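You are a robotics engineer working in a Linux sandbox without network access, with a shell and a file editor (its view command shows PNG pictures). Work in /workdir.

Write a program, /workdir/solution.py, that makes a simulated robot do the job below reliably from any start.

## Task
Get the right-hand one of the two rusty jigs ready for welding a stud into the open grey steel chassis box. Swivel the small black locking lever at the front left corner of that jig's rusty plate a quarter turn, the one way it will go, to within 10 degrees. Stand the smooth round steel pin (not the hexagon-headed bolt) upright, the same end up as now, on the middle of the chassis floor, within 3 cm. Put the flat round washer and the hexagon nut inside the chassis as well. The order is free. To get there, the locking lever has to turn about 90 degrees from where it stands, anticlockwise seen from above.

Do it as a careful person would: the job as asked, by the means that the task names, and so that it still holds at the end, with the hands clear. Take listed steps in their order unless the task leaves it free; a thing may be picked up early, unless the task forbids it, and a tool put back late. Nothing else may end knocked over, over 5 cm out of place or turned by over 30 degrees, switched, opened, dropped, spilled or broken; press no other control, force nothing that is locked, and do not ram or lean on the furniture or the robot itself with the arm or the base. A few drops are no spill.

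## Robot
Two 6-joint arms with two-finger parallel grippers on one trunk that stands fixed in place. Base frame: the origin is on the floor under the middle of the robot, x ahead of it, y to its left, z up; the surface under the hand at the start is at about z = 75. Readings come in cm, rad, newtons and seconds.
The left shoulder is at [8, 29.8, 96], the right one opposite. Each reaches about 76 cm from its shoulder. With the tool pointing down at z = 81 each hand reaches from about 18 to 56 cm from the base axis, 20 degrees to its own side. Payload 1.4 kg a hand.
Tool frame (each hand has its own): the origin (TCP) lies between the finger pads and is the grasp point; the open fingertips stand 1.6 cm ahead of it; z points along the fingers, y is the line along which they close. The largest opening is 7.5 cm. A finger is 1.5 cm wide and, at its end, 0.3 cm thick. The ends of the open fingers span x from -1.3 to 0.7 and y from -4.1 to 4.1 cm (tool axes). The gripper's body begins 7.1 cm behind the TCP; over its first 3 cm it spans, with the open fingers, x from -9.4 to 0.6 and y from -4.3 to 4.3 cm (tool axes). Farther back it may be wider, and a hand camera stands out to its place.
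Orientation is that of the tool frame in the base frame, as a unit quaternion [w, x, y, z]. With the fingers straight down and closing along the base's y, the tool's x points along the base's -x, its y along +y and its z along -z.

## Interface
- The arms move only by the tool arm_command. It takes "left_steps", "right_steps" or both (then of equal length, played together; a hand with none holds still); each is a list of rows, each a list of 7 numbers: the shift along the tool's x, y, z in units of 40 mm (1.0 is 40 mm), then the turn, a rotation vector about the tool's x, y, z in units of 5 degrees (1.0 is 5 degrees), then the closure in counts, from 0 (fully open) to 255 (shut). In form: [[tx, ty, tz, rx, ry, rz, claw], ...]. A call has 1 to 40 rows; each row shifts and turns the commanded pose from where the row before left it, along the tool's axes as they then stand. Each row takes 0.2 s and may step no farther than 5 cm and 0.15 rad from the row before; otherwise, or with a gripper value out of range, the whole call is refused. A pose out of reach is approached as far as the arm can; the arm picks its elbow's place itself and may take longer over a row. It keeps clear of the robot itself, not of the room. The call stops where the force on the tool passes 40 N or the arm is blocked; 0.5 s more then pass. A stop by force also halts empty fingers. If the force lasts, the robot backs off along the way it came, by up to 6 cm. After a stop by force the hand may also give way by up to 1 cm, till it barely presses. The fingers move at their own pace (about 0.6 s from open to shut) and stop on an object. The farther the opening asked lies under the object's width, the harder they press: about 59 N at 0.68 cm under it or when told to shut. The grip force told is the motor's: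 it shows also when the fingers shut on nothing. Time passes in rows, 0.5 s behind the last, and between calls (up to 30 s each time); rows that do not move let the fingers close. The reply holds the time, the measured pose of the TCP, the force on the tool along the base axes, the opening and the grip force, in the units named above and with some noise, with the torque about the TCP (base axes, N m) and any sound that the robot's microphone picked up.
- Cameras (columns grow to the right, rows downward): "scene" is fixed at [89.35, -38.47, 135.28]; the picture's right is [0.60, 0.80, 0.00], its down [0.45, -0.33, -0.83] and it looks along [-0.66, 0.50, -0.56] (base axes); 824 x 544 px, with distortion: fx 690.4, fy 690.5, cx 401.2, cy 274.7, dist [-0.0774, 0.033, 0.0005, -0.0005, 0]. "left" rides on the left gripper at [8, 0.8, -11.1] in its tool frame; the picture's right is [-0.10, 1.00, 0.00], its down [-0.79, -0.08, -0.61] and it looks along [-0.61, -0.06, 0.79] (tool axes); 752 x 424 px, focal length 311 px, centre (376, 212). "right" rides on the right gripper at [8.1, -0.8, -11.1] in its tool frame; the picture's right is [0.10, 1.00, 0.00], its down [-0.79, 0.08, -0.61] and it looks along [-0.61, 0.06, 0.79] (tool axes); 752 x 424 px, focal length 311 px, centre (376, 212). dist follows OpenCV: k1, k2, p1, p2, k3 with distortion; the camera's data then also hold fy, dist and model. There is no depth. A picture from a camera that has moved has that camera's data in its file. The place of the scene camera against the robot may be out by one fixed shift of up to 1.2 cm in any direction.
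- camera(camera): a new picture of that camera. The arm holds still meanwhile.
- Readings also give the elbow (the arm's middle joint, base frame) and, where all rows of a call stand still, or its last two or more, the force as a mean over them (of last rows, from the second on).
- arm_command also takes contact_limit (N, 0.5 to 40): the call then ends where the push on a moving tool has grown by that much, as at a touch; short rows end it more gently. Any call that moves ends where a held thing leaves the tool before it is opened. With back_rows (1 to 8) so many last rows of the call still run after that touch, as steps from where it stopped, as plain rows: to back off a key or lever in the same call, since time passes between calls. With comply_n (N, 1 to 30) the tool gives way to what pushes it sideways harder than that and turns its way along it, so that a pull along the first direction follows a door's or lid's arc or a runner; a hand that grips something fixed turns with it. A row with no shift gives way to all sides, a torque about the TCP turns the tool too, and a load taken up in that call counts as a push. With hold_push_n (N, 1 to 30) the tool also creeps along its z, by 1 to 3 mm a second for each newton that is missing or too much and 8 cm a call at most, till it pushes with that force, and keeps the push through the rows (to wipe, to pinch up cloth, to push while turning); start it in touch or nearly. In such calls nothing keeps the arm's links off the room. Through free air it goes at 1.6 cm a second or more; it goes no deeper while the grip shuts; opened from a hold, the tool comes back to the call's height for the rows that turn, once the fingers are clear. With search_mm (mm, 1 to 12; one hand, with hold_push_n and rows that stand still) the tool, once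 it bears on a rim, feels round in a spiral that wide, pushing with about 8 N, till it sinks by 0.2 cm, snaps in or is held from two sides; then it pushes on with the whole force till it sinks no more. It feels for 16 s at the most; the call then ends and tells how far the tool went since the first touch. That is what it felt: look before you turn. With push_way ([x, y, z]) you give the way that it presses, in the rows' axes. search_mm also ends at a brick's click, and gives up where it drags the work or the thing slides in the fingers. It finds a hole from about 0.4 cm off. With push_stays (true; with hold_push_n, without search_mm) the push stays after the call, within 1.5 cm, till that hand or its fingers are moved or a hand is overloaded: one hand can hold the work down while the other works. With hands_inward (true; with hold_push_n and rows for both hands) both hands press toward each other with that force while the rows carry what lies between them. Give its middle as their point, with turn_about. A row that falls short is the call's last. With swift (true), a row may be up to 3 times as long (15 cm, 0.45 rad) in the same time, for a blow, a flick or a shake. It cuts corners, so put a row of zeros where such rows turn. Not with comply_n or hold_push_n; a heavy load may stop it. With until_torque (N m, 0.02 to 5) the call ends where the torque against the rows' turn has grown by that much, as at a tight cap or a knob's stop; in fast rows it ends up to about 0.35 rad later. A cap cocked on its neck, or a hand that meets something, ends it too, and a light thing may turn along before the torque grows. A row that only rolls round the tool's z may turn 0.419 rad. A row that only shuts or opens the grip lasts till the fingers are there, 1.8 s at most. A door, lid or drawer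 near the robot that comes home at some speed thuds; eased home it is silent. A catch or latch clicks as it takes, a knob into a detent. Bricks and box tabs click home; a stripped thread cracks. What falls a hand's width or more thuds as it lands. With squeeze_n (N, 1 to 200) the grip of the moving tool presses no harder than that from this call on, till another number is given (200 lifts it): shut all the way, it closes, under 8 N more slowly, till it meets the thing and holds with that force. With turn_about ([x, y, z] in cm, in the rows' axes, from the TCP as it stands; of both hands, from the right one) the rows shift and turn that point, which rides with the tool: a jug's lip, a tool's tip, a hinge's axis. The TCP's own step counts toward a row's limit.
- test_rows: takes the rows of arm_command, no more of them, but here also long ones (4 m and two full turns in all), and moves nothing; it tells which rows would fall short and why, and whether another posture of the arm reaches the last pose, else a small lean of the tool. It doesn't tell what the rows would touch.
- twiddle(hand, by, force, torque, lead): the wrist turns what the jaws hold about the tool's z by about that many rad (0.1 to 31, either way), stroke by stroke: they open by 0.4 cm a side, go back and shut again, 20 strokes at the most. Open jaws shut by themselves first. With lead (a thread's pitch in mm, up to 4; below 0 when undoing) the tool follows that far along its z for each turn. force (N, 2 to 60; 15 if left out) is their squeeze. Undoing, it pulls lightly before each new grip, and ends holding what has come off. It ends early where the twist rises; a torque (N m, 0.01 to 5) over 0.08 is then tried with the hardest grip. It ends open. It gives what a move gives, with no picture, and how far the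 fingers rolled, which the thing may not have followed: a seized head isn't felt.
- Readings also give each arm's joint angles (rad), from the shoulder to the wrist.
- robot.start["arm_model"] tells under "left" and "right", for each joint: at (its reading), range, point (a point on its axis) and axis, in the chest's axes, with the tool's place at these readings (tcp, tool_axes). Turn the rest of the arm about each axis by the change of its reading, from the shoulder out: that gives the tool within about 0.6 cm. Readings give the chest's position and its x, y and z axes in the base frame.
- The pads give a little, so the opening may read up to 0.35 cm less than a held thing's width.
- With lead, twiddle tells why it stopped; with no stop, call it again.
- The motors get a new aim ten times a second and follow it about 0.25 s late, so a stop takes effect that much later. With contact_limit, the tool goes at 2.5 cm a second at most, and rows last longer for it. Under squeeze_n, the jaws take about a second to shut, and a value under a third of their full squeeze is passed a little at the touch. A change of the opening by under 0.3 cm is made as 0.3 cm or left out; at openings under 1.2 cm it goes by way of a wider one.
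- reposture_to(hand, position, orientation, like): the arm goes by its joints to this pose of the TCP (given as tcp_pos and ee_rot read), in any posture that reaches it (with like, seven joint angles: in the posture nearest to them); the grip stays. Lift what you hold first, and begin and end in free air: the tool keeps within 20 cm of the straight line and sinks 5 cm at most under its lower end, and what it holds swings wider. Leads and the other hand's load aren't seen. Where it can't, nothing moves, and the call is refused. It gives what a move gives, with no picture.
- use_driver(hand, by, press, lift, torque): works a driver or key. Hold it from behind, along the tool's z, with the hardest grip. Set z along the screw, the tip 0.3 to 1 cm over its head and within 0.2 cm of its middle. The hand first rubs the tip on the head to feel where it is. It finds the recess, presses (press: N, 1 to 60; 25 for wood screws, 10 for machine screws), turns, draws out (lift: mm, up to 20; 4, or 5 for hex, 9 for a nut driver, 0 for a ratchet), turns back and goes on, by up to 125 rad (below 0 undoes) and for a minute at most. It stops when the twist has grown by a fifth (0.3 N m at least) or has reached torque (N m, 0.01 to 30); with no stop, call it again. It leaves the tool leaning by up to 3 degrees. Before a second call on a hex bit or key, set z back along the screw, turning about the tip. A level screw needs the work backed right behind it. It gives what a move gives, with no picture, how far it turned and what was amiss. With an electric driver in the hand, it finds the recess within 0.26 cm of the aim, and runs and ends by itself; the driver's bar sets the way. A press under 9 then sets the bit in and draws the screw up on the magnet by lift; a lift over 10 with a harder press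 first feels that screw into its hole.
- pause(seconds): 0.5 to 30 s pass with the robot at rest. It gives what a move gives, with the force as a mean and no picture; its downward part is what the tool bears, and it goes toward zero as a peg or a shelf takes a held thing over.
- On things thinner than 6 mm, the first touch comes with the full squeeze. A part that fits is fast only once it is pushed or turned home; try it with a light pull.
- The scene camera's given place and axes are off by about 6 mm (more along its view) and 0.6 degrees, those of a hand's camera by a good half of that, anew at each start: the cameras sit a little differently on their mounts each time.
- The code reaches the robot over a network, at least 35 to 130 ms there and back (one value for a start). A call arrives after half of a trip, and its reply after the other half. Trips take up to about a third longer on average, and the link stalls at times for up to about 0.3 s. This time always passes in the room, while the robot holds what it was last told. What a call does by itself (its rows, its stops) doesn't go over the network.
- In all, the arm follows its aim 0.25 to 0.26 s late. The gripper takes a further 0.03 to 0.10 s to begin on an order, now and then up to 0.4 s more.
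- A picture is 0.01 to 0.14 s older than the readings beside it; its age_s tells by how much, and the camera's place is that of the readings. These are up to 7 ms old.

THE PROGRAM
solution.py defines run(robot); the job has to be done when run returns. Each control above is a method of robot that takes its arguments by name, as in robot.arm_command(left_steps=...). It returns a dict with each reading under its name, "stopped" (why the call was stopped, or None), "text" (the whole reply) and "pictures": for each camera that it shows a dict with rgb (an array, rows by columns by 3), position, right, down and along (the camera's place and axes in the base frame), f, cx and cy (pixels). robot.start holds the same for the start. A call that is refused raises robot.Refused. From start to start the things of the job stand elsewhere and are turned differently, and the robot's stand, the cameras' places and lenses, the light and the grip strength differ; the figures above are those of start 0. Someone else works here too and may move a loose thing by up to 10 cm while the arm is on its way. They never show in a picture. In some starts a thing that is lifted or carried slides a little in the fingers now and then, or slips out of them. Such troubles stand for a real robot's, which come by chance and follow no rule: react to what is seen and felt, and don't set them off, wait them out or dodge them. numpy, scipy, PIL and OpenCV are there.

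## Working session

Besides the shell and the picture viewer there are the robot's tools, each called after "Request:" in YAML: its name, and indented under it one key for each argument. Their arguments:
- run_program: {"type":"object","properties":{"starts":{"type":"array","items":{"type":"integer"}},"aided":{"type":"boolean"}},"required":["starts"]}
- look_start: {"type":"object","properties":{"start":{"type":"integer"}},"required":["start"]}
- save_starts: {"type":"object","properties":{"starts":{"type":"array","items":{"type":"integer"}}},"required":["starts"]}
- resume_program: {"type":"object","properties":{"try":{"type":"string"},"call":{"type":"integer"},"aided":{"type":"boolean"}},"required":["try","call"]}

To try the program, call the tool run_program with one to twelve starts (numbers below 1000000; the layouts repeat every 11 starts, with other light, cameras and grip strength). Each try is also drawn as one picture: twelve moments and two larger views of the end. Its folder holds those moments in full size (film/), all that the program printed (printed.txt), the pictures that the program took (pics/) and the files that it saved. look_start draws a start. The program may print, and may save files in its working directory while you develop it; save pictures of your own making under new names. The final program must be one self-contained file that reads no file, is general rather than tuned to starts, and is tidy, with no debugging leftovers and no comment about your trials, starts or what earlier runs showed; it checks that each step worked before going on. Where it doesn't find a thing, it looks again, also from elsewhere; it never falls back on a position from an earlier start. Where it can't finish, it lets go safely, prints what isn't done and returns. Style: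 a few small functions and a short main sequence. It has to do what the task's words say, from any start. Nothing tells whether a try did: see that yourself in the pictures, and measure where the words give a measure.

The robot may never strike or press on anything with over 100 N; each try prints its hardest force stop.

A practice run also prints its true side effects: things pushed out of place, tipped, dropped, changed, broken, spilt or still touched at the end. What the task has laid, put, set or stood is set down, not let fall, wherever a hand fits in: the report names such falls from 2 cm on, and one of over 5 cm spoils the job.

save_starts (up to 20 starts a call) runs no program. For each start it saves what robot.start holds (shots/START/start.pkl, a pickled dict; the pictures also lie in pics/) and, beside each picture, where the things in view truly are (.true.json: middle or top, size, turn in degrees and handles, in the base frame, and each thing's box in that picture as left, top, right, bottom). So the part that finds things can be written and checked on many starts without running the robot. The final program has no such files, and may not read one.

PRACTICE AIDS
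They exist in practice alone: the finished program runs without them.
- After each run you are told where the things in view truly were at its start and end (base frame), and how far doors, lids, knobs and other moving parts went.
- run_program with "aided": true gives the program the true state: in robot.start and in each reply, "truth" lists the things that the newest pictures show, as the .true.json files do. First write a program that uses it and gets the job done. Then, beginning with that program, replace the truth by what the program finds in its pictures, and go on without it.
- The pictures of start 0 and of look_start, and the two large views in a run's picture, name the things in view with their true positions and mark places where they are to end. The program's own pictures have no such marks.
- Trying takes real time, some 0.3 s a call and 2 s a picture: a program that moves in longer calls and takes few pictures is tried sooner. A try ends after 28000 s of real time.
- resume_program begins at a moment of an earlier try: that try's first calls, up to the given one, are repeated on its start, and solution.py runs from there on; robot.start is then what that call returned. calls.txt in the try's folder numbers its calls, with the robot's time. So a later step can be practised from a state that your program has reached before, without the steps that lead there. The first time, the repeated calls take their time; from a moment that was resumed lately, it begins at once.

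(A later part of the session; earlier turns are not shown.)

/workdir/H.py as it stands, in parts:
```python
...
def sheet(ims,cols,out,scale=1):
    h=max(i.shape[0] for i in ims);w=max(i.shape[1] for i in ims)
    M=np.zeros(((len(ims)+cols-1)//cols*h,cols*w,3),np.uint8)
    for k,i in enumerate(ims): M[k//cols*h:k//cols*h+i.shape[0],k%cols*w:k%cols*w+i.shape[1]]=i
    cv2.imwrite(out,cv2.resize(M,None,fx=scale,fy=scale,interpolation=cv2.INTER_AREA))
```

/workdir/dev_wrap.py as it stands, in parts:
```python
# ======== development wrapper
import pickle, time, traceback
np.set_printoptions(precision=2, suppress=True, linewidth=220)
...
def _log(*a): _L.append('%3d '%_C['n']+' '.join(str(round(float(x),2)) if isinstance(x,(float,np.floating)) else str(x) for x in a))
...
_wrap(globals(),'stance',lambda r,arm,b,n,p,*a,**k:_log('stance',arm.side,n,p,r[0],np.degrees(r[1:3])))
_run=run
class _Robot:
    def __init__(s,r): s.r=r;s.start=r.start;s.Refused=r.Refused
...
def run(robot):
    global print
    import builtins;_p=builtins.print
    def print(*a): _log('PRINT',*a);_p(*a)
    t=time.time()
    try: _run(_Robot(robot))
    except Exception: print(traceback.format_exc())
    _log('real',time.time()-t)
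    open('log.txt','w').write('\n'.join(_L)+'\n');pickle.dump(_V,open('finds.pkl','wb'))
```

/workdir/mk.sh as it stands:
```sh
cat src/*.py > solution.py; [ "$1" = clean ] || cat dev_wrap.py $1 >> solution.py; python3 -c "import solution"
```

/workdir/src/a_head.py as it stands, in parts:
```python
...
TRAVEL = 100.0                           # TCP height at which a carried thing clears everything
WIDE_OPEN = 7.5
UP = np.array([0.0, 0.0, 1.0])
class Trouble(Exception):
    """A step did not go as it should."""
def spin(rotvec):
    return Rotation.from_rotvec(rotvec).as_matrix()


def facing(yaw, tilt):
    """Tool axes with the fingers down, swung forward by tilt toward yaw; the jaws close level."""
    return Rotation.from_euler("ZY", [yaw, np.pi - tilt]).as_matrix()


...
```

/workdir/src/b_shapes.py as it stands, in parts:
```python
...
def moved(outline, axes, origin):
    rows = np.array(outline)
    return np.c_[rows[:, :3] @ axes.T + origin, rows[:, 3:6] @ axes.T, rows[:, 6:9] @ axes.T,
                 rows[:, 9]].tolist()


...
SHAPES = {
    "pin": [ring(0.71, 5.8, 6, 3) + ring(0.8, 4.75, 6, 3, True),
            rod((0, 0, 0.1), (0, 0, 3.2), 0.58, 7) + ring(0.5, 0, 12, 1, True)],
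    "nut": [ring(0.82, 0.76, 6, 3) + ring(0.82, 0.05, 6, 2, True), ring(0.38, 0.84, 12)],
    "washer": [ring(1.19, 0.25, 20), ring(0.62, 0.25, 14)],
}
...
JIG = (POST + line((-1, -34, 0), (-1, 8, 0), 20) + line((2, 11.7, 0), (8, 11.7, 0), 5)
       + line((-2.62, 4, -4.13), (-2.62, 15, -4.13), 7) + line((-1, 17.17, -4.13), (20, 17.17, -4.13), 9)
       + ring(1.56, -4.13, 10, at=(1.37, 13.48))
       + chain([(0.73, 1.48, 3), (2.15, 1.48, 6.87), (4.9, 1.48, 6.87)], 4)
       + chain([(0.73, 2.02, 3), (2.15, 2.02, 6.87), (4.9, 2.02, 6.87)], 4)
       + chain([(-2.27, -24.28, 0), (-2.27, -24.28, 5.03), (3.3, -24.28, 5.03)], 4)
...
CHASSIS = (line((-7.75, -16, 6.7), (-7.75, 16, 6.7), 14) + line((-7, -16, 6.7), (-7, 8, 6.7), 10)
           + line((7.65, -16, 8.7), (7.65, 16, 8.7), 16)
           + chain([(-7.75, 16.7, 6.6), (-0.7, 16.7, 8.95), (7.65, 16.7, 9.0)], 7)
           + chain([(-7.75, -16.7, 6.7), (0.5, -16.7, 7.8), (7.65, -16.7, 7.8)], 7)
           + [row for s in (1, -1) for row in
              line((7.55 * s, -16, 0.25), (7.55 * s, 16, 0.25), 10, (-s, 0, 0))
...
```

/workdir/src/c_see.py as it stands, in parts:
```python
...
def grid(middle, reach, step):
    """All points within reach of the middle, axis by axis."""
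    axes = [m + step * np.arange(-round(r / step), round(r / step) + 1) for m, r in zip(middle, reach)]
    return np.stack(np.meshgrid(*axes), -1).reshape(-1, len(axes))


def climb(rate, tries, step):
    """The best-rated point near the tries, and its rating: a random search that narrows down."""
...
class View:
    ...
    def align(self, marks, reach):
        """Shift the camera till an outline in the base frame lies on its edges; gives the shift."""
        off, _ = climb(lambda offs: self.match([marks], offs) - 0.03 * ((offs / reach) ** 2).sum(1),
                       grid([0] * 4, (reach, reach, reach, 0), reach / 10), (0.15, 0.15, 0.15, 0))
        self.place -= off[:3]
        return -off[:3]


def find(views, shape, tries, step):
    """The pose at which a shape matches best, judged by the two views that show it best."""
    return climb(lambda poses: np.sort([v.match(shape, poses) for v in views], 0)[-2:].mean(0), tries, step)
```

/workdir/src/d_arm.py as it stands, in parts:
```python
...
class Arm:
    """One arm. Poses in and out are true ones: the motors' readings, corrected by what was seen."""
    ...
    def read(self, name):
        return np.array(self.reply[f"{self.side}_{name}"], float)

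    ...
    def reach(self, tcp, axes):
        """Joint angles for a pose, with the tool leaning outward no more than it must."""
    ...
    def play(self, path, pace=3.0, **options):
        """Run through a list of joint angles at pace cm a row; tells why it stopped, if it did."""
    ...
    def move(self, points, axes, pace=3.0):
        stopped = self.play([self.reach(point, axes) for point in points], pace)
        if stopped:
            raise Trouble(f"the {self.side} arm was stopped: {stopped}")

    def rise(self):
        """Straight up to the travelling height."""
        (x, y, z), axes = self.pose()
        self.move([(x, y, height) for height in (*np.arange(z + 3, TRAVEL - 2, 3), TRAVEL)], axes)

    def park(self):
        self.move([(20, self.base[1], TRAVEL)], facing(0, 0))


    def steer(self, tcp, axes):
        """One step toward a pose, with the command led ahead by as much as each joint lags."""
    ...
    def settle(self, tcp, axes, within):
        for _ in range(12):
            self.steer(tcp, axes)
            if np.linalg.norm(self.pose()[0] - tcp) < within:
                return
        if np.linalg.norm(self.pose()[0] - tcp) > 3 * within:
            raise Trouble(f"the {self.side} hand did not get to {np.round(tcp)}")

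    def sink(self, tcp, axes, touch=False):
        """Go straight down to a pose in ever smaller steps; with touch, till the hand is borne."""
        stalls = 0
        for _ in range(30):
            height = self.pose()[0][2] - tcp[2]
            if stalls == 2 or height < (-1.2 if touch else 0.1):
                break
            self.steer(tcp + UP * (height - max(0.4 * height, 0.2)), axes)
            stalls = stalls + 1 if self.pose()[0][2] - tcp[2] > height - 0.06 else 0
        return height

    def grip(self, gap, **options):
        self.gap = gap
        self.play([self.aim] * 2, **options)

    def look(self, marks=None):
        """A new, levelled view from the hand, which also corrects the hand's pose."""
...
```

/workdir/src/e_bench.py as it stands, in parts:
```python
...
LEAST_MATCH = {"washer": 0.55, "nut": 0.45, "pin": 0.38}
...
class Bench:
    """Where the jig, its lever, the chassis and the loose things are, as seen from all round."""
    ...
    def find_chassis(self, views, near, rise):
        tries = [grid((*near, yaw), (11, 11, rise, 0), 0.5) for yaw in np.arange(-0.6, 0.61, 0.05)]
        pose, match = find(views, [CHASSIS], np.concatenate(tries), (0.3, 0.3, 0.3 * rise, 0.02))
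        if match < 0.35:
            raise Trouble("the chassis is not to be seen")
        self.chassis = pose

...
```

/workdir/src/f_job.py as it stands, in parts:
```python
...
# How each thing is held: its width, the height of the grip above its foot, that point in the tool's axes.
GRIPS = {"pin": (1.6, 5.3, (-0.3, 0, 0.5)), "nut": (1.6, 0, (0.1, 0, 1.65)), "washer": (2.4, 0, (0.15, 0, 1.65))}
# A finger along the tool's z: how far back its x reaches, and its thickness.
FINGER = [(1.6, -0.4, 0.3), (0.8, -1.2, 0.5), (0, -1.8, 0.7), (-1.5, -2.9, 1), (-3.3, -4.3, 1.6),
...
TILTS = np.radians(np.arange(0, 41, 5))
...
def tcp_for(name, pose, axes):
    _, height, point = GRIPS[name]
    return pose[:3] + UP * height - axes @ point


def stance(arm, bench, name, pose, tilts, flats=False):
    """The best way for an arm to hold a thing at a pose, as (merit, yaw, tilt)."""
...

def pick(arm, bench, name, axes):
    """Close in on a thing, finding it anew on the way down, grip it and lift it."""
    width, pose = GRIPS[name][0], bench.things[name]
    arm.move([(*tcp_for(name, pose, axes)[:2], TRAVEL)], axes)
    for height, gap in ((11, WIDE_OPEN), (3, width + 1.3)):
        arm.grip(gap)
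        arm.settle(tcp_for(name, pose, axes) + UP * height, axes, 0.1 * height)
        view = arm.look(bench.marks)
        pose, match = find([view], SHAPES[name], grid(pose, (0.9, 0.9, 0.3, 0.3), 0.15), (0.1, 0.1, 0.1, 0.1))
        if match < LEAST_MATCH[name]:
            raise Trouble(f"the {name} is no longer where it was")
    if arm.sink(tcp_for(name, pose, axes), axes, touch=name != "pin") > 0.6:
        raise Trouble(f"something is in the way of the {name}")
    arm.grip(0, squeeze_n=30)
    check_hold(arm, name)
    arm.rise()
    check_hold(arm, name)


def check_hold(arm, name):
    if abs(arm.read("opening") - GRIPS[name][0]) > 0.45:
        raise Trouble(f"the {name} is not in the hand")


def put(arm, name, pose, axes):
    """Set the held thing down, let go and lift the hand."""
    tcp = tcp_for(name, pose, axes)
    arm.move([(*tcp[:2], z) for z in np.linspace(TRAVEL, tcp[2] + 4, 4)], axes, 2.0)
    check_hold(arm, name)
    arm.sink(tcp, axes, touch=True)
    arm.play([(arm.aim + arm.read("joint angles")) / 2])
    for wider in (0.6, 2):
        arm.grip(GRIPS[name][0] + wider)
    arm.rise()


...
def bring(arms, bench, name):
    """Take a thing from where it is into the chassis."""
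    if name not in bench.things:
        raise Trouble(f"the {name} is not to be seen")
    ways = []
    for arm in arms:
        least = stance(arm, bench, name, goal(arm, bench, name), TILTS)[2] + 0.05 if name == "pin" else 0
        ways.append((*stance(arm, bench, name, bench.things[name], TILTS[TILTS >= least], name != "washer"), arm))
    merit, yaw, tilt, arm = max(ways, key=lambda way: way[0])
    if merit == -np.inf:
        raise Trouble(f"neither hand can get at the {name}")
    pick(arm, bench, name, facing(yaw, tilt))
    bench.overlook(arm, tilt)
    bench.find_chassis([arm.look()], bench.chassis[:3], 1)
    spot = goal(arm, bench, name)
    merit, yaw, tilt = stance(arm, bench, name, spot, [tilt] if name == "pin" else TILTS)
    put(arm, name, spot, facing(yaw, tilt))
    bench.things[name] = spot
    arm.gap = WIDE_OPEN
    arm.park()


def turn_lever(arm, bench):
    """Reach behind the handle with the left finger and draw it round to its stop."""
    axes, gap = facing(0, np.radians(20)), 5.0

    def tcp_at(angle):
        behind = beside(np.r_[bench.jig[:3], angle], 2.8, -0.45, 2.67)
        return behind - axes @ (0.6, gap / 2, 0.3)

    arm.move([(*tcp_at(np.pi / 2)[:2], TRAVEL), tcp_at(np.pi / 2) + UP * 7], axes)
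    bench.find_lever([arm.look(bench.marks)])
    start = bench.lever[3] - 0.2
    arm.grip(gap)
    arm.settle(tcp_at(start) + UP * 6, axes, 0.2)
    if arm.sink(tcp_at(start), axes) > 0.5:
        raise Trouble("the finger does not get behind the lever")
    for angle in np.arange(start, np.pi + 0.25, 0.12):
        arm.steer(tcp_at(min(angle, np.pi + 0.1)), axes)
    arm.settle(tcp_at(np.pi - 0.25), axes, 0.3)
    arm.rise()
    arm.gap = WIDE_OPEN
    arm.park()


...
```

```bash
cd /workdir; cat runs/005_start0/log.txt | cut -c1-170 | head -190
```

```text
  0 find FINGERS [ 0.1   0.04 -0.06  0.  ] 0.58 
  0 find FINGERS [ 0.15 -0.05  0.21  0.  ] 0.8 
  1 grip 7.5 -> 7.5 0.1 [ 28.58  27.18 103.4 ]
  4 grip 7.5 -> 7.5 0.1 [ 39.86 -30.13  88.43]
  8 TRUTH stop pin {'centre': [29.0, 9.2, 77.9], 'size': [1.9, 1.6, 5.8], 'yaw': 123.0, 'tilt': 0, 'foot_top_z': [75.0, 80.8]}
  8 TRUTH nut {'centre': [26.5, 21.3, 75.4], 'size': [1.9, 1.6, 0.8], 'yaw': 113.0, 'tilt': 0, 'foot_top_z': [75.0, 75.8]}
  8 TRUTH washer {'centre': [28.9, 35.1, 75.1], 'size': [2.4, 2.4, 0.3], 'yaw': -120.0, 'tilt': 0, 'foot_top_z': [75.0, 75.3]}
  8 TRUTH locking lever {'centre': [34.8, 13.1, 82.6], 'now': 0.0}
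  8 TRUTH steel chassis {'centre': [49.5, -1.5, 84.6], 'size': [33.5, 15.5, 9.2], 'yaw': -90.0, 'tilt': 0, 'foot_top_z': [80.0, 89.2]}
  8 TRUTH bolt {'centre': [28.0, -6.2, 75.9], 'size': [5.8, 2.0, 1.7], 'yaw': -90.0, 'tilt': 0, 'foot_top_z': [75.0, 76.7]}
  8 look left tcp [ 20.69   9.22 100.08] shift [0. 0. 0.] twist [-3.01 -0.19  1.27]
 10 look left tcp [ 21.17  24.04 100.1 ] shift [0. 0. 0.] twist [-2.17  1.45  1.57]
 13 look right tcp [ 20.8   -9.17 100.05] shift [0. 0. 0.] twist [ 3.93  2.71 -0.18]
 15 look right tcp [ 20.9  -23.97 100.09] shift [0. 0. 0.] twist [ 1.42  4.46 -0.23]
 16 find JIG [34.16 11.47 80.14  0.  ] 0.68 
 16 find JIG [34.54 11.84 80.14  0.  ] 0.55 
 16 find JIG [33.68 13.92 80.31  0.  ] 0.67 
 16 find JIG [34.37 12.57 80.65  0.  ] 0.5 
 17 align [ 0.1   0.73 -0.13] 0.68
 17 align [-0.28  0.36 -0.13] 0.55
 17 align [ 0.59 -1.71 -0.32] 0.67
 17 align [-0.11 -0.36 -0.65] 0.5
 17 align [-0.61  0.15 -0.43] 0.35
 17 find CHASSIS [48.98 -1.58 80.   -0.  ] 0.66 [0.24 0.47 0.27 0.3  0.85]
 19 align [-0.18  0.73 -0.16] 0.47
 19 look left tcp [ 40.76   5.11 100.07] shift [-0.18  0.73 -0.16] twist [-1.72  2.58  1.41]
 22 align [-0.07 -1.4  -0.35] 0.54
 22 look right tcp [ 40.68  -8.28 100.03] shift [-0.07 -1.4  -0.35] twist [ 1.03  5.03 -0.08]
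 23 find HANDLE [34.27 12.2  80.    1.56] 0.64 [0.57 0.27 0.64 0.63 0.18 0.01 0.45]
 23 find washer [28.38 35.09 75.03  1.18] 0.91 [0.96 0.57 0.18 0.01 0.38 0.01 0.85]
 23 find nut [25.94 21.18 75.07  0.95] 0.74 [0.77 0.71 0.5  0.55 0.29 0.01 0.63]
 23 find pin [28.43  9.12 75.07  0.11] 0.76 [0.83 0.54 0.68 0.55 0.23 0.01 0.55]
 23 stance left pin [48.98 -1.58 80.25  0.  ] -1.34 [-36.33  15.  ]
 23 stance left pin [48.98 -1.58 80.25  0.  ] -1.34 [-36.33  15.  ]
 23 stance left pin [28.43  9.12 75.07  0.11] -1.46 [-52.98  25.  ]
 23 stance right pin [48.98 -1.58 80.25  0.  ] -1.23 [33.45 10.  ]
 23 stance right pin [48.98 -1.58 80.25  0.  ] -1.23 [33.45 10.  ]
 23 stance right pin [28.43  9.12 75.07  0.11] -1.43 [65.16 15.  ]
 25 grip 7.5 -> 7.5 0.0 [ 28.07   8.49 100.34]
 26   steer [28.26  8.74 91.77] off [-0.06 -0.   -0.31] [-0.7  0.4 -0.1] F [2.9 5.4 1. ]
 27 align [ 0.9  -0.7  -0.66] 0.37
 27 look right tcp [29.1   8.04 90.8 ] shift [ 0.83 -2.1  -1.02] twist [ 1.53  5.89 -0.49]
 27 find pin [28.41  8.91 75.34  0.08] 0.92 
 28 grip 2.9 -> 2.91 0.0 [29.08  7.96 90.66]
 29   steer [28.24  8.53 84.05] off [-0.08  0.08  0.56] [ 0.3 -0.1 -0. ] F [0.5 0.3 2.1]
 30   steer [28.24  8.53 84.05] off [-0.07 -0.06 -0.04] [-0.1  0.1 -0.1] F [-0.1 -1.3  1.3]
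 31 align [ 0.27 -0.17  0.03] 0.2
 31 look right tcp [28.43  8.29 84.04] shift [ 1.09 -2.28 -0.98] twist [ 1.61  5.7  -0.34]
 31 find pin [28.37  8.78 75.33  0.07] 0.77 
 32   steer [28.2   8.4  82.84] off [-0.12  0.1   0.05] [-0.   0.1  0.2] F [ 1.  -0.1  1.5]
 33   steer [28.2   8.4  82.15] off [-0.05 -0.03  0.07] [ 0.1 -0.1  0. ] F [-0.6 -0.1  2.1]
 34   steer [28.2   8.4  81.74] off [-0.13 -0.15 -0.21] [-0.4  0.3 -0.1] F [-1.6 -2.3  1.3]
 35   steer [28.2   8.4  81.34] off [-0.04 -0.14 -0.15] [-0.   0.1 -0.2] F [-0.2  0.6  1.8]
 36   steer [28.2   8.4  80.99] off [-0.02 -0.08 -0.1 ] [-0.2  0.1  0. ] F [-0.6 -0.7  1.9]
 36 sink -0.15
 37 grip 0.0 -> 1.6 28.3 [28.15  8.34 80.84]
 40 TRUTH stop pin {'centre': [40.5, -5.7, 96.4], 'size': [1.9, 1.6, 5.8], 'yaw': 93.0, 'tilt': 1, 'foot_top_z': [93.5, 99.3]}
 40 look right tcp [40.51 -7.15 99.42] shift [ 1.09 -2.28 -0.98] twist [ 1.25  5.28 -0.59]
 40 find CHASSIS [50.25 -2.41 79.62  0.  ] 0.66 
 40 stance right pin [50.25 -2.41 79.87  0.  ] -1.24 [31.92 10.  ]
 40 stance right pin [50.25 -2.41 79.87  0.  ] -1.32 [31.92 15.  ]
 42   steer [49.89 -2.64 87.35] off [-0.29 -0.11 -0.39] [-0.3  0.6 -0. ] F [ 6.3  4.2 -0.4]
 43   steer [49.89 -2.64 86.4 ] off [-0.15 -0.12 -0.09] [-0.1  0.2 -0. ] F [6.5 3.8 0.3]
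 44   steer [49.89 -2.64 86.02] off [-0.21 -0.11 -0.  ] [-0.1  0.3 -0. ] F [1.2 1.6 1.8]
 45   steer [49.89 -2.64 85.82] off [-0.21 -0.1   0.17] [-0.1  0.3 -0. ] F [-0.3  0.8  0.9]
 46   steer [49.89 -2.64 85.79] off [-0.2  -0.09  0.19] [-0.1  0.1 -0. ] F [3.2 2.9 4. ]
 46 sink 0.41
 48 grip 2.2 -> 2.18 0.1 [49.62 -2.74 85.99]
 49 grip 3.6 -> 3.58 0.0 [49.63 -2.73 85.99]
 51 stance left nut [25.94 21.18 75.07  0.95] -1.01 [-63.92  15.  ]
 51 stance right nut [25.94 21.18 75.07  0.95] -1.7 [63.7 15. ]
 53 grip 7.5 -> 7.5 0.0 [25.59 21.72 99.9 ]
 54   steer [25.8  21.47 87.69] off [ 0.17 -0.23  0.19] [-0.4 -0.4 -0.7] F [-0.1  0.3  0.8]
 55 TRUTH stop pin {'centre': [49.6, -1.4, 83.1], 'size': [1.9, 1.6, 5.8], 'yaw': 91.0, 'tilt': 0, 'foot_top_z': [80.2, 86.0]}
 55 align [-0.09 -0.35 -0.09] 0.42
 55 look left tcp [25.88 20.9  87.78] shift [-0.27  0.39 -0.26] twist [0.17 3.31 1.05]
 55 find nut [25.89 21.46 75.59  0.92] 0.85 
 56 grip 2.9 -> 2.94 0.1 [25.82 20.87 87.61]
 57   steer [25.75 21.76 80.21] off [0.09 0.02 0.07] [-0.2 -0.  -0.2] F [-1.  -0.8  2.3]
 58 align [ 0.14 -0.12 -0.09] 0.25
 58 look left tcp [25.97 21.65 80.19] shift [-0.13  0.26 -0.34] twist [0.27 3.24 1.09]
 58 find nut [25.97 21.57 75.43  0.91] 0.9 
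 59   steer [25.83 21.86 78.93] off [ 0.    0.2  -0.05] [0.1 0.1 0.3] F [-0.7 -1.4  2.1]
 60   steer [25.83 21.86 78.14] off [-0.02  0.02  0.02] [-0.1 -0.1  0.1] F [-0.3  0.4  1.8]
 61   steer [25.83 21.86 77.72] off [-0.11  0.01 -0.08] [0.1 0.2 0. ] F [0.3 1.6 1.8]
 62   steer [25.83 21.86 77.4 ] off [-0.16  0.03 -0.04] [0.1 0.5 0. ] F [-0.6 -0.1  2.1]
 63   steer [25.83 21.86 77.16] off [ 0.16 -0.06  0.11] [-0.1 -0.2  0.2] F [-2.   0.5  2. ]
 64   steer [25.83 21.86 77.07] off [ 0.08 -0.07  0.03] [-0.1 -0.2  0.1] F [1.1 0.2 2.1]
 65   steer [25.83 21.86 76.9 ] off [-0.04 -0.05 -0.06] [ 0.   0.  -0.1] F [0.6 1.  1.2]
 66   steer [25.83 21.86 76.64] off [-0.06 -0.02 -0.01] [-0.1 -0.1  0.1] F [0.1 0.2 1.9]
 67   steer [25.83 21.86 76.43] off [-0.05 -0.    0.05] [0.1 0.1 0. ] F [-1.   0.6  4.9]
 68   steer [25.83 21.86 76.28] off [-0.06 -0.03  0.18] [0.1 0.1 0. ] F [-1.5  2.1  7.5]
 69   steer [25.83 21.86 76.26] off [-0.03  0.04  0.18] [-0.  0.  0.] F [-1.8  1.1 12.8]
 69 sink -0.61
 70 grip 0.0 -> 1.54 25.9 [25.64 21.78 76.42]
 73 TRUTH nut {'centre': [43.3, 3.6, 99.0], 'size': [1.9, 1.6, 0.8], 'yaw': 142.0, 'tilt': 3, 'foot_top_z': [98.5, 99.4]}
 73 look left tcp [ 42.03   3.76 100.15] shift [-0.13  0.26 -0.34] twist [-1.6   2.63  1.44]
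 73 find CHASSIS [49.02 -1.97 79.84  0.  ] 0.69 
 73 stance left nut [ 46.54 -12.98  80.09   0.  ] -3.01 [-96.69  40.  ]
 73 stance left nut [46.53 -8.98 80.09  0.  ] -2.04 [ 1.1 20. ]
 73 stance left nut [46.5   5.02 80.09  0.  ] -1.42 [-6.68 10.  ]
 73 stance left nut [46.5   9.02 80.09  0.  ] -1.77 [-2.41 10.  ]
 73 stance left nut [46.5   5.02 80.09  0.  ] -1.42 [-6.68 10.  ]
 75   steer [46.32  5.04 83.93] off [-0.06 -0.04 -0.12] [-0.1  0.   0.1] F [ 1.8 -1.8  2.3]
 76   steer [46.32  5.04 82.98] off [ 0.15 -0.    0.38] [-0.1 -0.6  0.1] F [-0.2 -0.9  1.2]
 77   steer [46.32  5.04 82.71] off [-0.07  0.04 -0.07] [-0.1  0.   0.1] F [-0.6 -0.1  1.5]
 78   steer [46.32  5.04 82.28] off [-0.13  0.11 -0.4 ] [ 0.3  0.6 -0. ] F [-5.6  2.   0.6]
 79   steer [46.32  5.04 81.69] off [ 0.14 -0.11  0.15] [-0.2 -0.1  0.1] F [ 3.2 -1.9  2.8]
 80   steer [46.32  5.04 81.64] off [ 0.12 -0.14  0.2 ] [-0.2 -0.2 -0.1] F [ 3.2 -1.7  3.1]
 80 sink 0.1
 82 grip 2.2 -> 2.16 0.0 [46.42  4.92 81.83]
 83 grip 3.6 -> 3.56 0.1 [46.42  4.92 81.82]
 85 stance left washer [28.38 35.09 75.03  1.18] -0.99 [-77.24   0.  ]
 85 stance right washer [28.38 35.09 75.03  1.18] -inf [0. 0.]
 87 grip 7.5 -> 7.45 0.0 [28.25 34.92 99.9 ]
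 88   steer [28.42 34.94 87.68] off [ 0.03 -0.01  0.16] [ 0.  -0.4 -0.1] F [0.2 0.  1.5]
 89 TRUTH nut {'centre': [47.5, 5.1, 80.6], 'size': [1.9, 1.6, 0.8], 'yaw': 172.0, 'tilt': 0, 'foot_top_z': [80.2, 81.0]}
 89 align [-0.23 -0.66  0.03] 0.14
 89 look left tcp [28.22 34.27 87.87] shift [-0.36 -0.4  -0.32] twist [2.32 2.41 1.39]
 89 find washer [28.43 34.66 74.58  0.98] 1.05 
 90 grip 3.7 -> 3.64 0.0 [28.11 34.22 87.66]
 91   steer [28.47 34.51 79.23] off [ 0.02 -0.06  0.06] [-0.3  0.3 -0. ] F [-1.   1.   1.9]
 92 align [-0.32  0.04  1.  ] 0.08
 92 look left tcp [28.17 34.5  80.3 ] shift [-0.68 -0.36  0.69] twist [2.23 2.25 1.31]
 92 find washer [28.19 34.65 75.3   1.49] 0.93 
 93   steer [28.22 34.5  78.96] off [ 0.01 -0.01 -0.02] [-0.1 -0.1 -0. ] F [-0.1  1.4  1.2]
 94   steer [28.22 34.5  78.14] off [-0.08 -0.06  0.03] [-0.1 -0.1 -0. ] F [-0.6  1.7  1.7]
 95   steer [28.22 34.5  77.68] off [ 0.03 -0.03  0.03] [-0.1 -0.1 -0. ] F [0.3 1.1 1.5]
 96   steer [28.22 34.5  77.41] off [ 0.02 -0.06  0.01] [ 0.2 -0.3  0.4] F [0.7 0.7 1.2]
 97   steer [28.22 34.5  77.22] off [-0.16  0.   -0.05] [-0.1  0.3 -0. ] F [-1.2 -0.2  1.2]
 98   steer [28.22 34.5  76.97] off [-0.14  0.01  0.18] [-0.1  0.3 -0. ] F [-2.3 -0.6  2. ]
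 99   steer [28.22 34.5  76.95] off [-0.12  0.    0.17] [-0.   0.4 -0. ] F [-1.5 -0.3  6.7]
 99 sink 0.17
100 grip 0.0 -> 2.24 27.2 [28.16 34.47 77.13]
103 TRUTH washer {'centre': [42.0, 5.1, 98.0], 'size': [2.4, 2.4, 0.3], 'yaw': -82.0, 'tilt': 10, 'foot_top_z': [97.6, 98.3]}
103 look left tcp [ 40.97   3.92 100.24] shift [-0.68 -0.36  0.69] twist [-1.75  2.4   1.5 ]
103 find CHASSIS [48.49 -2.64 80.77  0.  ] 0.68 
103 stance left washer [ 46.   -13.64  81.02   0.  ] -3.97 [-92.51  35.  ]
103 stance left washer [45.99 -9.64 81.02  0.  ] -1.98 [ 0.24 20.  ]
103 stance left washer [45.99  4.36 81.02  0.  ] -1.44 [-2.69 10.  ]
103 stance left washer [45.98  8.36 81.02  0.  ] -1.79 [ 1.55 10.  ]
103 stance left washer [45.99  4.36 81.02  0.  ] -1.44 [-2.69 10.  ]
104 STOPPED stopped in row 16 (left hand): the held thing left the tool; the commanded pose is now the measured one
104 TEXT heard: thud
104 PRINT the left arm was stopped: stopped in row 16 (left hand): the held thing left the tool; the commanded pose is now the measured one
105 grip 3.5 -> 3.5 0.1 [45.83  4.12 94.31]
108 grip 7.5 -> 7.48 0.0 [ 19.96 -29.91  99.9 ]
112 TRUTH washer {'centre': [46.3, 5.2, 80.9], 'size': [2.4, 2.4, 0.3], 'yaw': -46.0, 'tilt': 28, 'foot_top_z': [80.0, 81.8]}
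112 look left tcp [ 20.73  13.1  100.06] shift [-0.68 -0.36  0.69] twist [-2.77  0.23  1.42]
114 look left tcp [21.24 27.98 99.98] shift [-0.68 -0.36  0.69] twist [-1.72  1.97  1.52]
117 look right tcp [20.48 -5.17 99.78] shift [ 1.09 -2.28 -0.98] twist [ 4.99  1.29 -0.57]
119 look right tcp [ 20.91 -19.97  99.92] shift [ 1.09 -2.28 -0.98] twist [ 3.11  3.7  -0.12]
120 find JIG [33.59 11.13 80.85  0.  ] 0.65 
120 find JIG [33.98 11.6  80.78  0.  ] 0.69 
120 find JIG [34.62 11.92 79.55  0.  ] 0.65 
120 find JIG [35.35 11.14 79.48  0.  ] 0.68 
121 align [ 0.71  0.24 -0.86] 0.65
121 align [ 0.32 -0.22 -0.77] 0.69
121 align [-0.32 -0.55  0.46] 0.65
121 align [-1.05  0.22  0.53] 0.68
121 align [-0.48 -0.72 -0.45] 0.34
121 find CHASSIS [49.03 -2.47 80.    0.  ] 0.64 [0.29 0.41 0.32 0.27 0.86]
123 align [ 0.58  0.16 -0.86] 0.44
123 look left tcp [41.66  3.79 99.64] shift [-0.1  -0.2  -0.17] twist [-1.66  2.52  1.38]
126 align [-1.02 -0.05  0.63] 0.52
126 look right tcp [ 39.37  -7.9  100.72] shift [ 0.07 -2.32 -0.35] twist [1.44 5.24 0.07]
127 find HANDLE [34.3  11.37 80.    1.59] 0.65 [0.66 0.02 0.53 0.64 0.36 0.01 0.5 ]
127 find washer [45.87  4.26 80.39  0.31] 0.56 [0.04 0.02 0.02 0.04 0.05 0.8  0.32]
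127 find nut [33.86 35.6  74.92  0.15] 0.36 [0.04 0.01 0.35 0.37 0.01 0.01 0.09]
127 find pin [49.14 -2.37 80.19  0.51] 0.64 [0.02 0.01 0.39 0.07 0.69 0.46 0.58]
127 PRINT the nut is not to be seen
128 grip 7.5 -> 7.5 0.1 [ 20.09  29.82 100.09]
131 grip 7.5 -> 7.48 0.1 [ 19.84 -29.97 100.01]
135 look left tcp [ 20.76   5.34 100.12] shift [-0.1  -0.2  -0.17] twist [-3.01 -0.43  1.37]
137 look left tcp [ 21.21  19.71 100.05] shift [-0.1  -0.2  -0.17] twist [-2.4   0.7   1.53]
140 look right tcp [ 20.64 -13.13  99.67] shift [ 0.07 -2.32 -0.35] twist [ 4.3   2.45 -0.49]
142 look right tcp [ 21.25 -27.75 100.05] shift [ 0.07 -2.32 -0.35] twist [ 1.29  4.59 -0.22]
143 find JIG [33.93 11.19 80.03  0.  ] 0.75 
143 find JIG [34.36 11.47 80.01  0.  ] 0.74 
143 find JIG [33.96 11.64 80.08  0.  ] 0.71 
143 find JIG [34.74 10.4  79.97  0.  ] 0.51 
144 align [ 0.23  0.14 -0.03] 0.75
144 align [-0.21 -0.14 -0.01] 0.74
144 align [ 0.19 -0.31 -0.07] 0.71
144 align [-0.59  0.9   0.05] 0.51
144 align [-0.52 -0.79 -0.38] 0.35
144 find CHASSIS [48.93 -2.55 80.   -0.  ] 0.66 [0.3  0.31 0.26 0.46 0.85]
146 align [-0.14 -0.06  0.01] 0.44
146 look left tcp [ 41.01   3.44 100.39] shift [-0.24 -0.26 -0.17] twist [-1.66  2.6   1.28]
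149 align [-0.1  -0.24  0.09] 0.55
```

View /workdir/runs/005_start0/film.png

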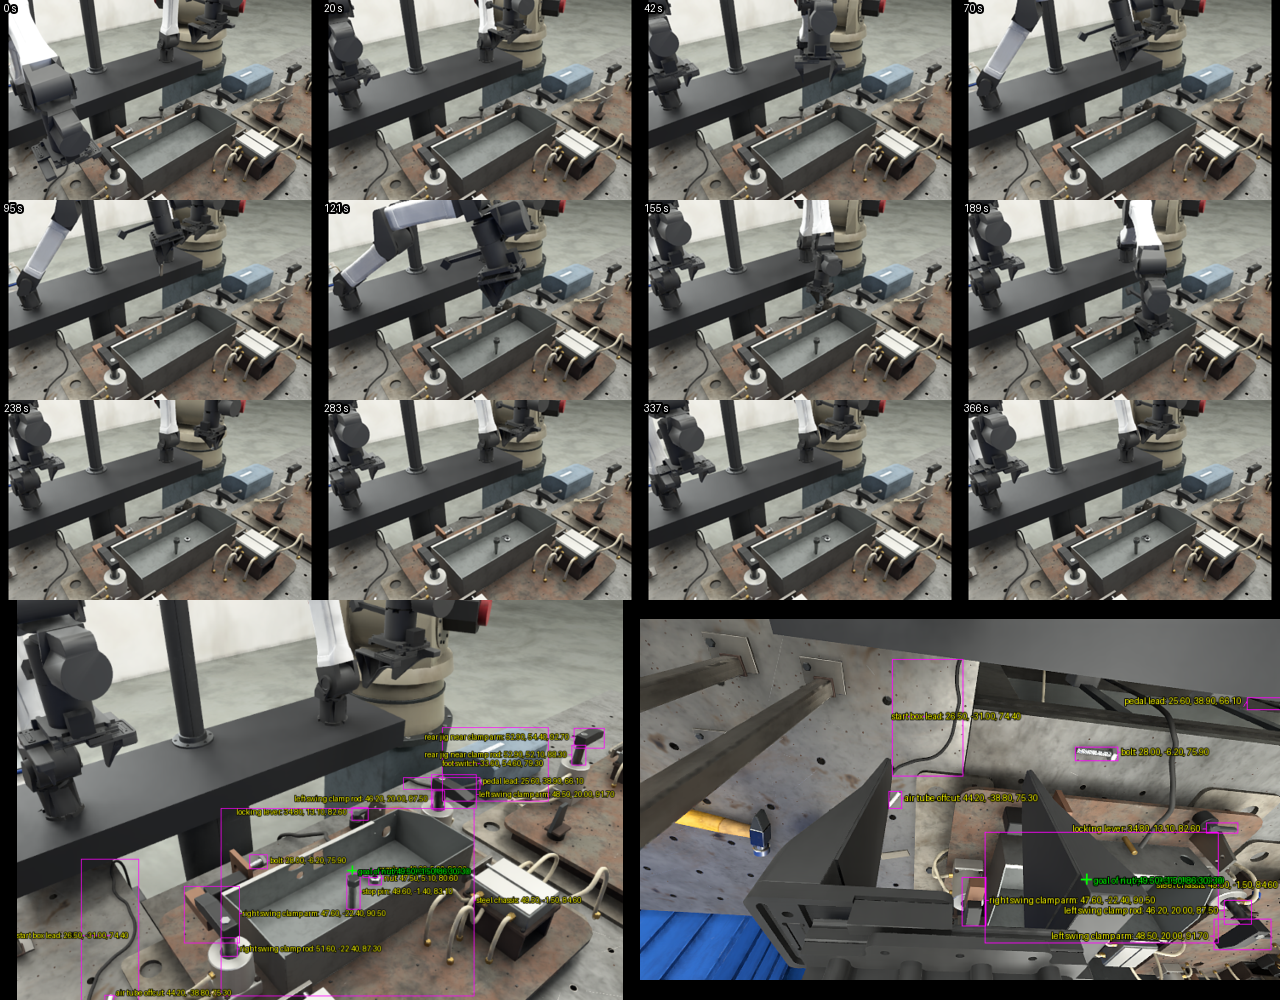

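```bash
cd /workdir && tail -1 runs/005_start0/log.txt; ls runs/005_start0/pics/*.png | tr '\n' ' ' | sed 's#runs/005_start0/pics/##g'; sed -n 98,108p runs/005_start0/calls.txt | cut -c1-200; cat > cr.py <<'E'
import sys,cv2,glob
from H import sheet
d=sys.argv[1];ims=[]
for n in sys.argv[2:]:
    if '/' in n: d=n;continue
    f=glob.glob(f'{d}/pics/{int(n):03d}_*.png')[0];im=cv2.resize(cv2.imread(f)[110:270,296:456],None,fx=2.4,fy=2.4,interpolation=cv2.INTER_CUBIC)
    cv2.putText(im,d.split('/')[1]+' '+f.split('/')[-1],(4,14),0,.5,(0,255,255));ims.append(im)
sheet(ims,4 if len(ims)>3 else len(ims),'v/m.png')
E
python3 cr.py runs/005_start0 31 40 58 73 92 103
```

```text
150 real 437.83
000_left.png 000_right.png 000_scene.png 010_left.png 013_left.png 017_right.png 019_right.png 022_scene.png 025_left.png 029_right.png 037_right.png 042_right.png 053_right.png 073_left.png 076_left.png 094_left.png 114_left.png 117_left.png 130_left.png 141_left.png 143_left.png 146_right.png 148_right.png 151_scene.png 153_left.png 157_right.png 167_left.png 169_left.png 172_right.png 175_right.png 177_scene.png 179_left.png 183_right.png 98 230.1 s arm_command
99 231.2 s arm_command
100 233.0 s arm_command
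101 237.9 s arm_command
102 243.9 s arm_command
103 244.1 s camera
104 251.1 s arm_command
105 252.6 s arm_command
106 254.0 s arm_command
107 259.7 s arm_command
108 260.9 s arm_commandTraceback (most recent call last):
  File "/workdir/cr.py", line 6, in <module>
    f=glob.glob(f'{d}/pics/{int(n):03d}_*.png')[0];im=cv2.resize(cv2.imread(f)[110:270,296:456],None,fx=2.4,fy=2.4,interpolation=cv2.INTER_CUBIC)
      ~~~~~~~~~~~~~~~~~~~~~~~~~~~~~~~~~~~~~~~~~^^^
IndexError: list index out of range
```

View /workdir/v/m.png

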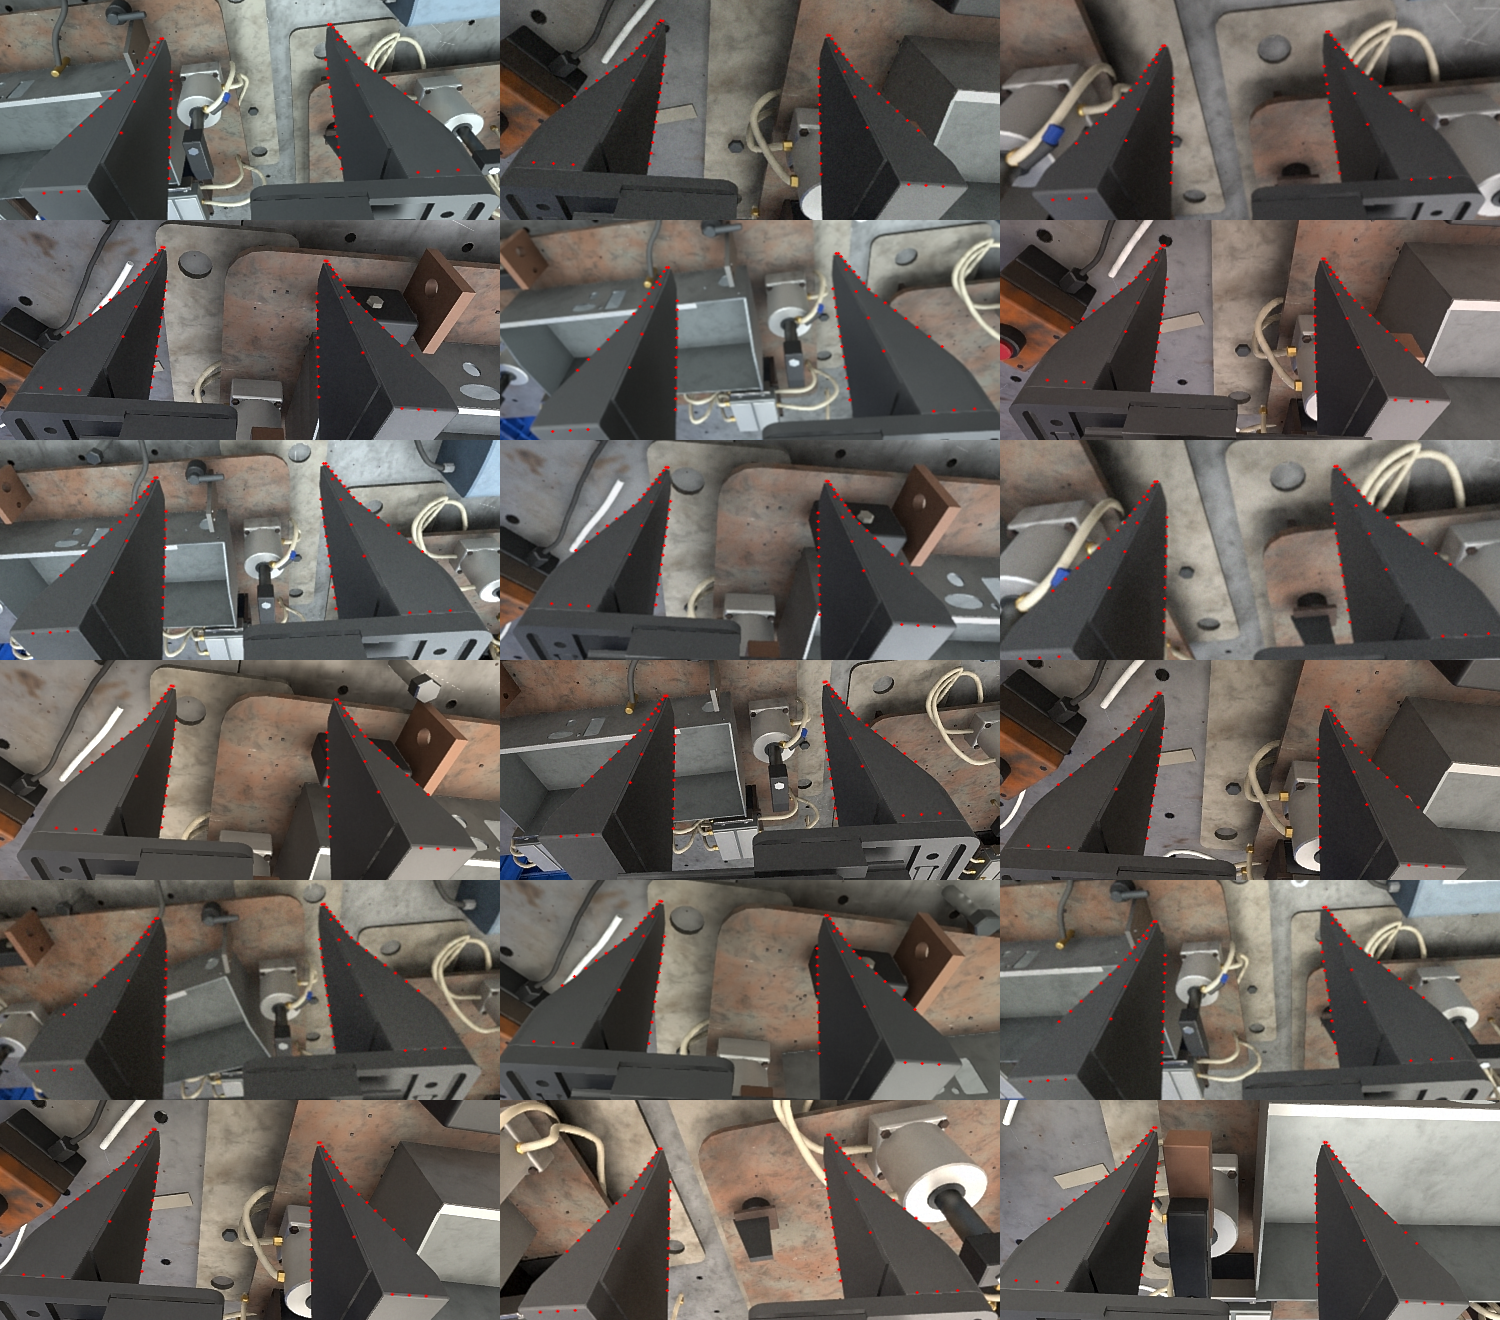

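```bash
cd /workdir && cat >> H.py <<'E'
def picmap(d):
    calls=[int(l.split()[0]) for l in open(d+'/calls.txt') if l.strip().endswith('camera')]
    fs=sorted((f for f in glob.glob(d+'/pics/*.png') if not f.split('/')[-1].startswith('000')),key=lambda f:int(f.split('/')[-1].split('_')[0]))
    return dict(zip(calls[len(calls)-len(fs):],fs))
E
cat > cr.py <<'E'
from H import *
ims=[]
for n in sys.argv[1:]:
    if '/' in n: d=n;M=picmap(d);continue
    f=M[int(n)];im=cv2.resize(cv2.imread(f)[90:250,296:456],None,fx=2.2,fy=2.2,interpolation=cv2.INTER_CUBIC)
    cv2.putText(im,d.split('/')[1]+' '+n,(4,14),0,.5,(0,255,255));ims.append(im)
sheet(ims,4 if len(ims)>6 or len(ims)==4 else min(3,len(ims)),'v/m.png')
E
python3 cr.py runs/005_start0 31 58 92 40 73 103
```

```text
(no output)
```

View /workdir/v/m.png

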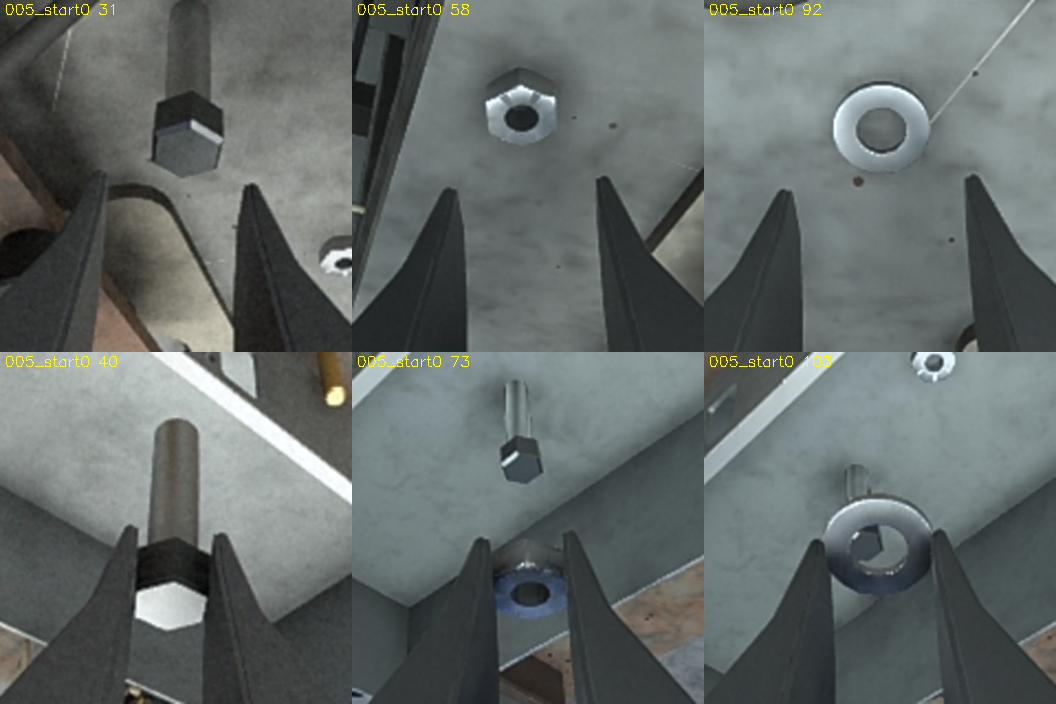

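```bash
cd /workdir && python3 - <<'E'
s=open('src/d_arm.py').read()
a=s.index('    def sink(');b=s.index('    def grip(')
s=s[:a]+'''    def sink(self, tcp, axes, beyond=-0.1):
        """Go straight down in ever smaller steps, this far beyond a pose; tells whether the hand is borne."""
        pushes, stalled = [self.read("ft_force")[2]], False
        for _ in range(40):
            here, turned = self.pose()
            height = here[2] - tcp[2]
            if height < -beyond:
                return False
            if stalled:
                self.play([self.aim + self.reach(here - 0.2 * UP, turned) - self.reach(here, turned)])
            else:
                self.steer(tcp + UP * (height - max(0.4 * height, 0.2)), axes)
            stalled = here[2] - self.pose()[0][2] < 0.07
            if not stalled:
                pushes.append(self.read("ft_force")[2])
            elif self.read("ft_force")[2] > np.median(pushes) + 3:
                return True
        raise Trouble(f"the {self.side} hand does not come down")

'''+s[b:]
open('src/d_arm.py','w').write(s)
s=open('src/c_see.py').read()
s=s.replace('''        off, _ = climb(lambda offs: self.match([marks], offs) - 0.03 * ((offs / reach) ** 2).sum(1),
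                       grid([0] * 4, (reach, reach, reach, 0), reach / 10), (0.15, 0.15, 0.15, 0))
        self.place -= off[:3]
        return -off[:3]
''','''        off, match = climb(lambda offs: self.match([marks], offs) - 0.03 * ((offs / reach) ** 2).sum(1),
                           grid([0] * 4, (reach, reach, reach, 0), reach / 10), (0.15, 0.15, 0.15, 0))
        shift = -off[:3] * (match > 0.17)
        self.place += shift
        return shift
''')
open('src/c_see.py','w').write(s)
s=open('src/f_job.py').read()
a=s.index('def pick(');b=s.index('def check_hold(')
s=s[:a]+'''def sight(arm, bench, name, pose, rise):
    """Find a thing anew from close by, within rise of the height it was thought to have."""
    view = arm.look(bench.marks if rise else None)
    pose, match = find([view], SHAPES[name], grid(pose, (0.9, 0.9, rise, 0.3), 0.15), (0.1, 0.1, rise / 3, 0.1))
    if match < LEAST_MATCH[name]:
        raise Trouble(f"the {name} is no longer where it was")
    return pose


def straddle(arm, bench, name, pose, axes):
    """Set the fingertips on the ground on both sides of a flat thing."""
    for _ in range(4):
        if not arm.sink(tcp_for(name, pose, axes), axes, 1.2):
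            raise Trouble(f"there is no ground beside the {name}")
        ground = arm.pose()[0][2] - tcp_for(name, pose, axes)[2]
        pose = sight(arm, bench, name, pose + (0, 0, ground, 0), 0)
        if (abs((arm.pose()[0] - tcp_for(name, pose, axes)) @ axes) < (0.15, 0.35, 1)).all():
            return
        arm.move([tcp_for(name, pose, axes) + 1.5 * UP], axes)
    raise Trouble(f"the fingers do not get round the {name}")


def pick(arm, bench, name, axes):
    """Close in on a thing, finding it anew on the way down, grip it and lift it."""
    width, pose = GRIPS[name][0], bench.things[name]
    arm.move([(*tcp_for(name, pose, axes)[:2], TRAVEL)], axes)
    for height, arm.gap in ((11, WIDE_OPEN), (3, width + 1.3)):
        arm.settle(tcp_for(name, pose, axes) + UP * height, axes, 0.1 * height)
        pose = sight(arm, bench, name, pose, 0.3)
    if name != "pin":
        straddle(arm, bench, name, pose, axes)
    elif arm.sink(tcp_for(name, pose, axes), axes):
        raise Trouble("something is in the way of the pin")
    arm.grip(0, squeeze_n=SQUEEZE[name])
    check_hold(arm, name)
    arm.rise()
    check_hold(arm, name)


'''+s[b:]
s=s.replace('arm.sink(tcp, axes, touch=True)','arm.sink(tcp, axes, 1.5)').replace('if arm.sink(tcp_at(start), axes) > 0.5:','if arm.sink(tcp_at(start), axes):')
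s=s.replace('# A finger along','SQUEEZE = {"pin": 40, "nut": 30, "washer": 10}\n# A finger along')
s=s.replace('"nut": (1.6, 0, (0.1, 0, 1.65)), "washer": (2.4, 0, (0.15, 0, 1.65))','"nut": (1.6, 0, (0, 0, 1.6)), "washer": (2.4, 0, (0, 0, 1.6))')
s=s.replace('''    bench.find_chassis([arm.look()], bench.chassis[:3], 1)
''','''    bench.find_chassis([arm.look(bench.marks)], bench.chassis[:3], 0)
''')
open('src/f_job.py','w').write(s)
s=open('dev_wrap.py').read()
s=s.replace("_run=run\n","""_J=[]
_pl=Arm.play
def _play(s,path,*a,**k):
    a0,q0=s.aim,s.read('joint angles');r=_pl(s,path,*a,**k);_J.append((_C['n'],s.side,a0,q0,s.aim,s.read('joint angles'),s.read('ft_force')))
    if sys._getframe(1).f_code.co_name=='sink': _log('  press',s.pose()[0],s.read('ft_force'))
    return r
Arm.play=_play
def truthposes(truth):
    T={t['name']:t for t in truth[::-1] if t.get('centre',[0,0])[1]>-60};o={}
    if 'locking lever' in T: p=T['locking lever']['pivot'];o['jig']=np.array([p[0],p[1],80,0.])
    for n,k in (('steel chassis','chassis'),('stop pin','pin'),('nut','nut'),('washer','washer'),('bolt','bolt')):
        if n in T:
            t=T[n];c=t['centre'];o[k]=np.array([c[0],c[1],t['foot_top_z'][0],np.radians(t.get('yaw',0)+(90 if k=='chassis' else 0))])
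    return o
def quick(robot,sides=(0,1)):
    arms=[Arm(robot,'left'),Arm(robot,'right')];T=truthposes(robot.start['truth'])
    b=Bench.__new__(Bench);b.jig=T['jig'];b.chassis=T['chassis'];b.lever=b.jig+(0,0,0,np.pi/2);b.things={k:T[k] for k in SHAPES if k in T}
    b.marks=moved(JIG,np.eye(3),b.jig[:3])+moved(CHASSIS,spin(UP*b.chassis[3]),b.chassis[:3])
    for a in arms: a.rise();a.park()
    for i in sides: a=arms[i];a.move([(21,.3*a.base[1],TRAVEL)],facing(0,0));a.look(b.marks);a.park()
    return arms,b
_run=run
""").replace('import pickle, time, traceback','import pickle, time, traceback, sys').replace("pickle.dump(_V,open('finds.pkl','wb'))","pickle.dump((_V,_J),open('finds.pkl','wb'))")
open('dev_wrap.py','w').write(s)
E
cat > x1.py <<'E'
def _run(robot):
    arms,b=quick(robot,(0,));a=arms[0];home=b.things['washer'].copy()
    for x,sq in ((0.1,10),(-0.2,10),(-0.2,30),(0.1,30)):
        GRIPS['washer']=(2.4,0,(x,0,1.6));SQUEEZE['washer']=sq;_log('=====',x,sq)
        m,yaw,tilt=stance(a,b,'washer',home,TILTS);ax=facing(yaw,tilt)
        try:
            pick(a,b,'washer',ax);robot.camera(camera='left')
            for i in range(3): a.move([(*home[:2],85),(*home[:2],95)]*2,ax)
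            robot.camera(camera='left');put(a,'washer',home,ax)
        except Trouble as t: print(t);break
    a.gap=7.5;a.rise()
    turn_lever(a,b)
E
sh mk.sh x1.py
```

```text
(no output)
```

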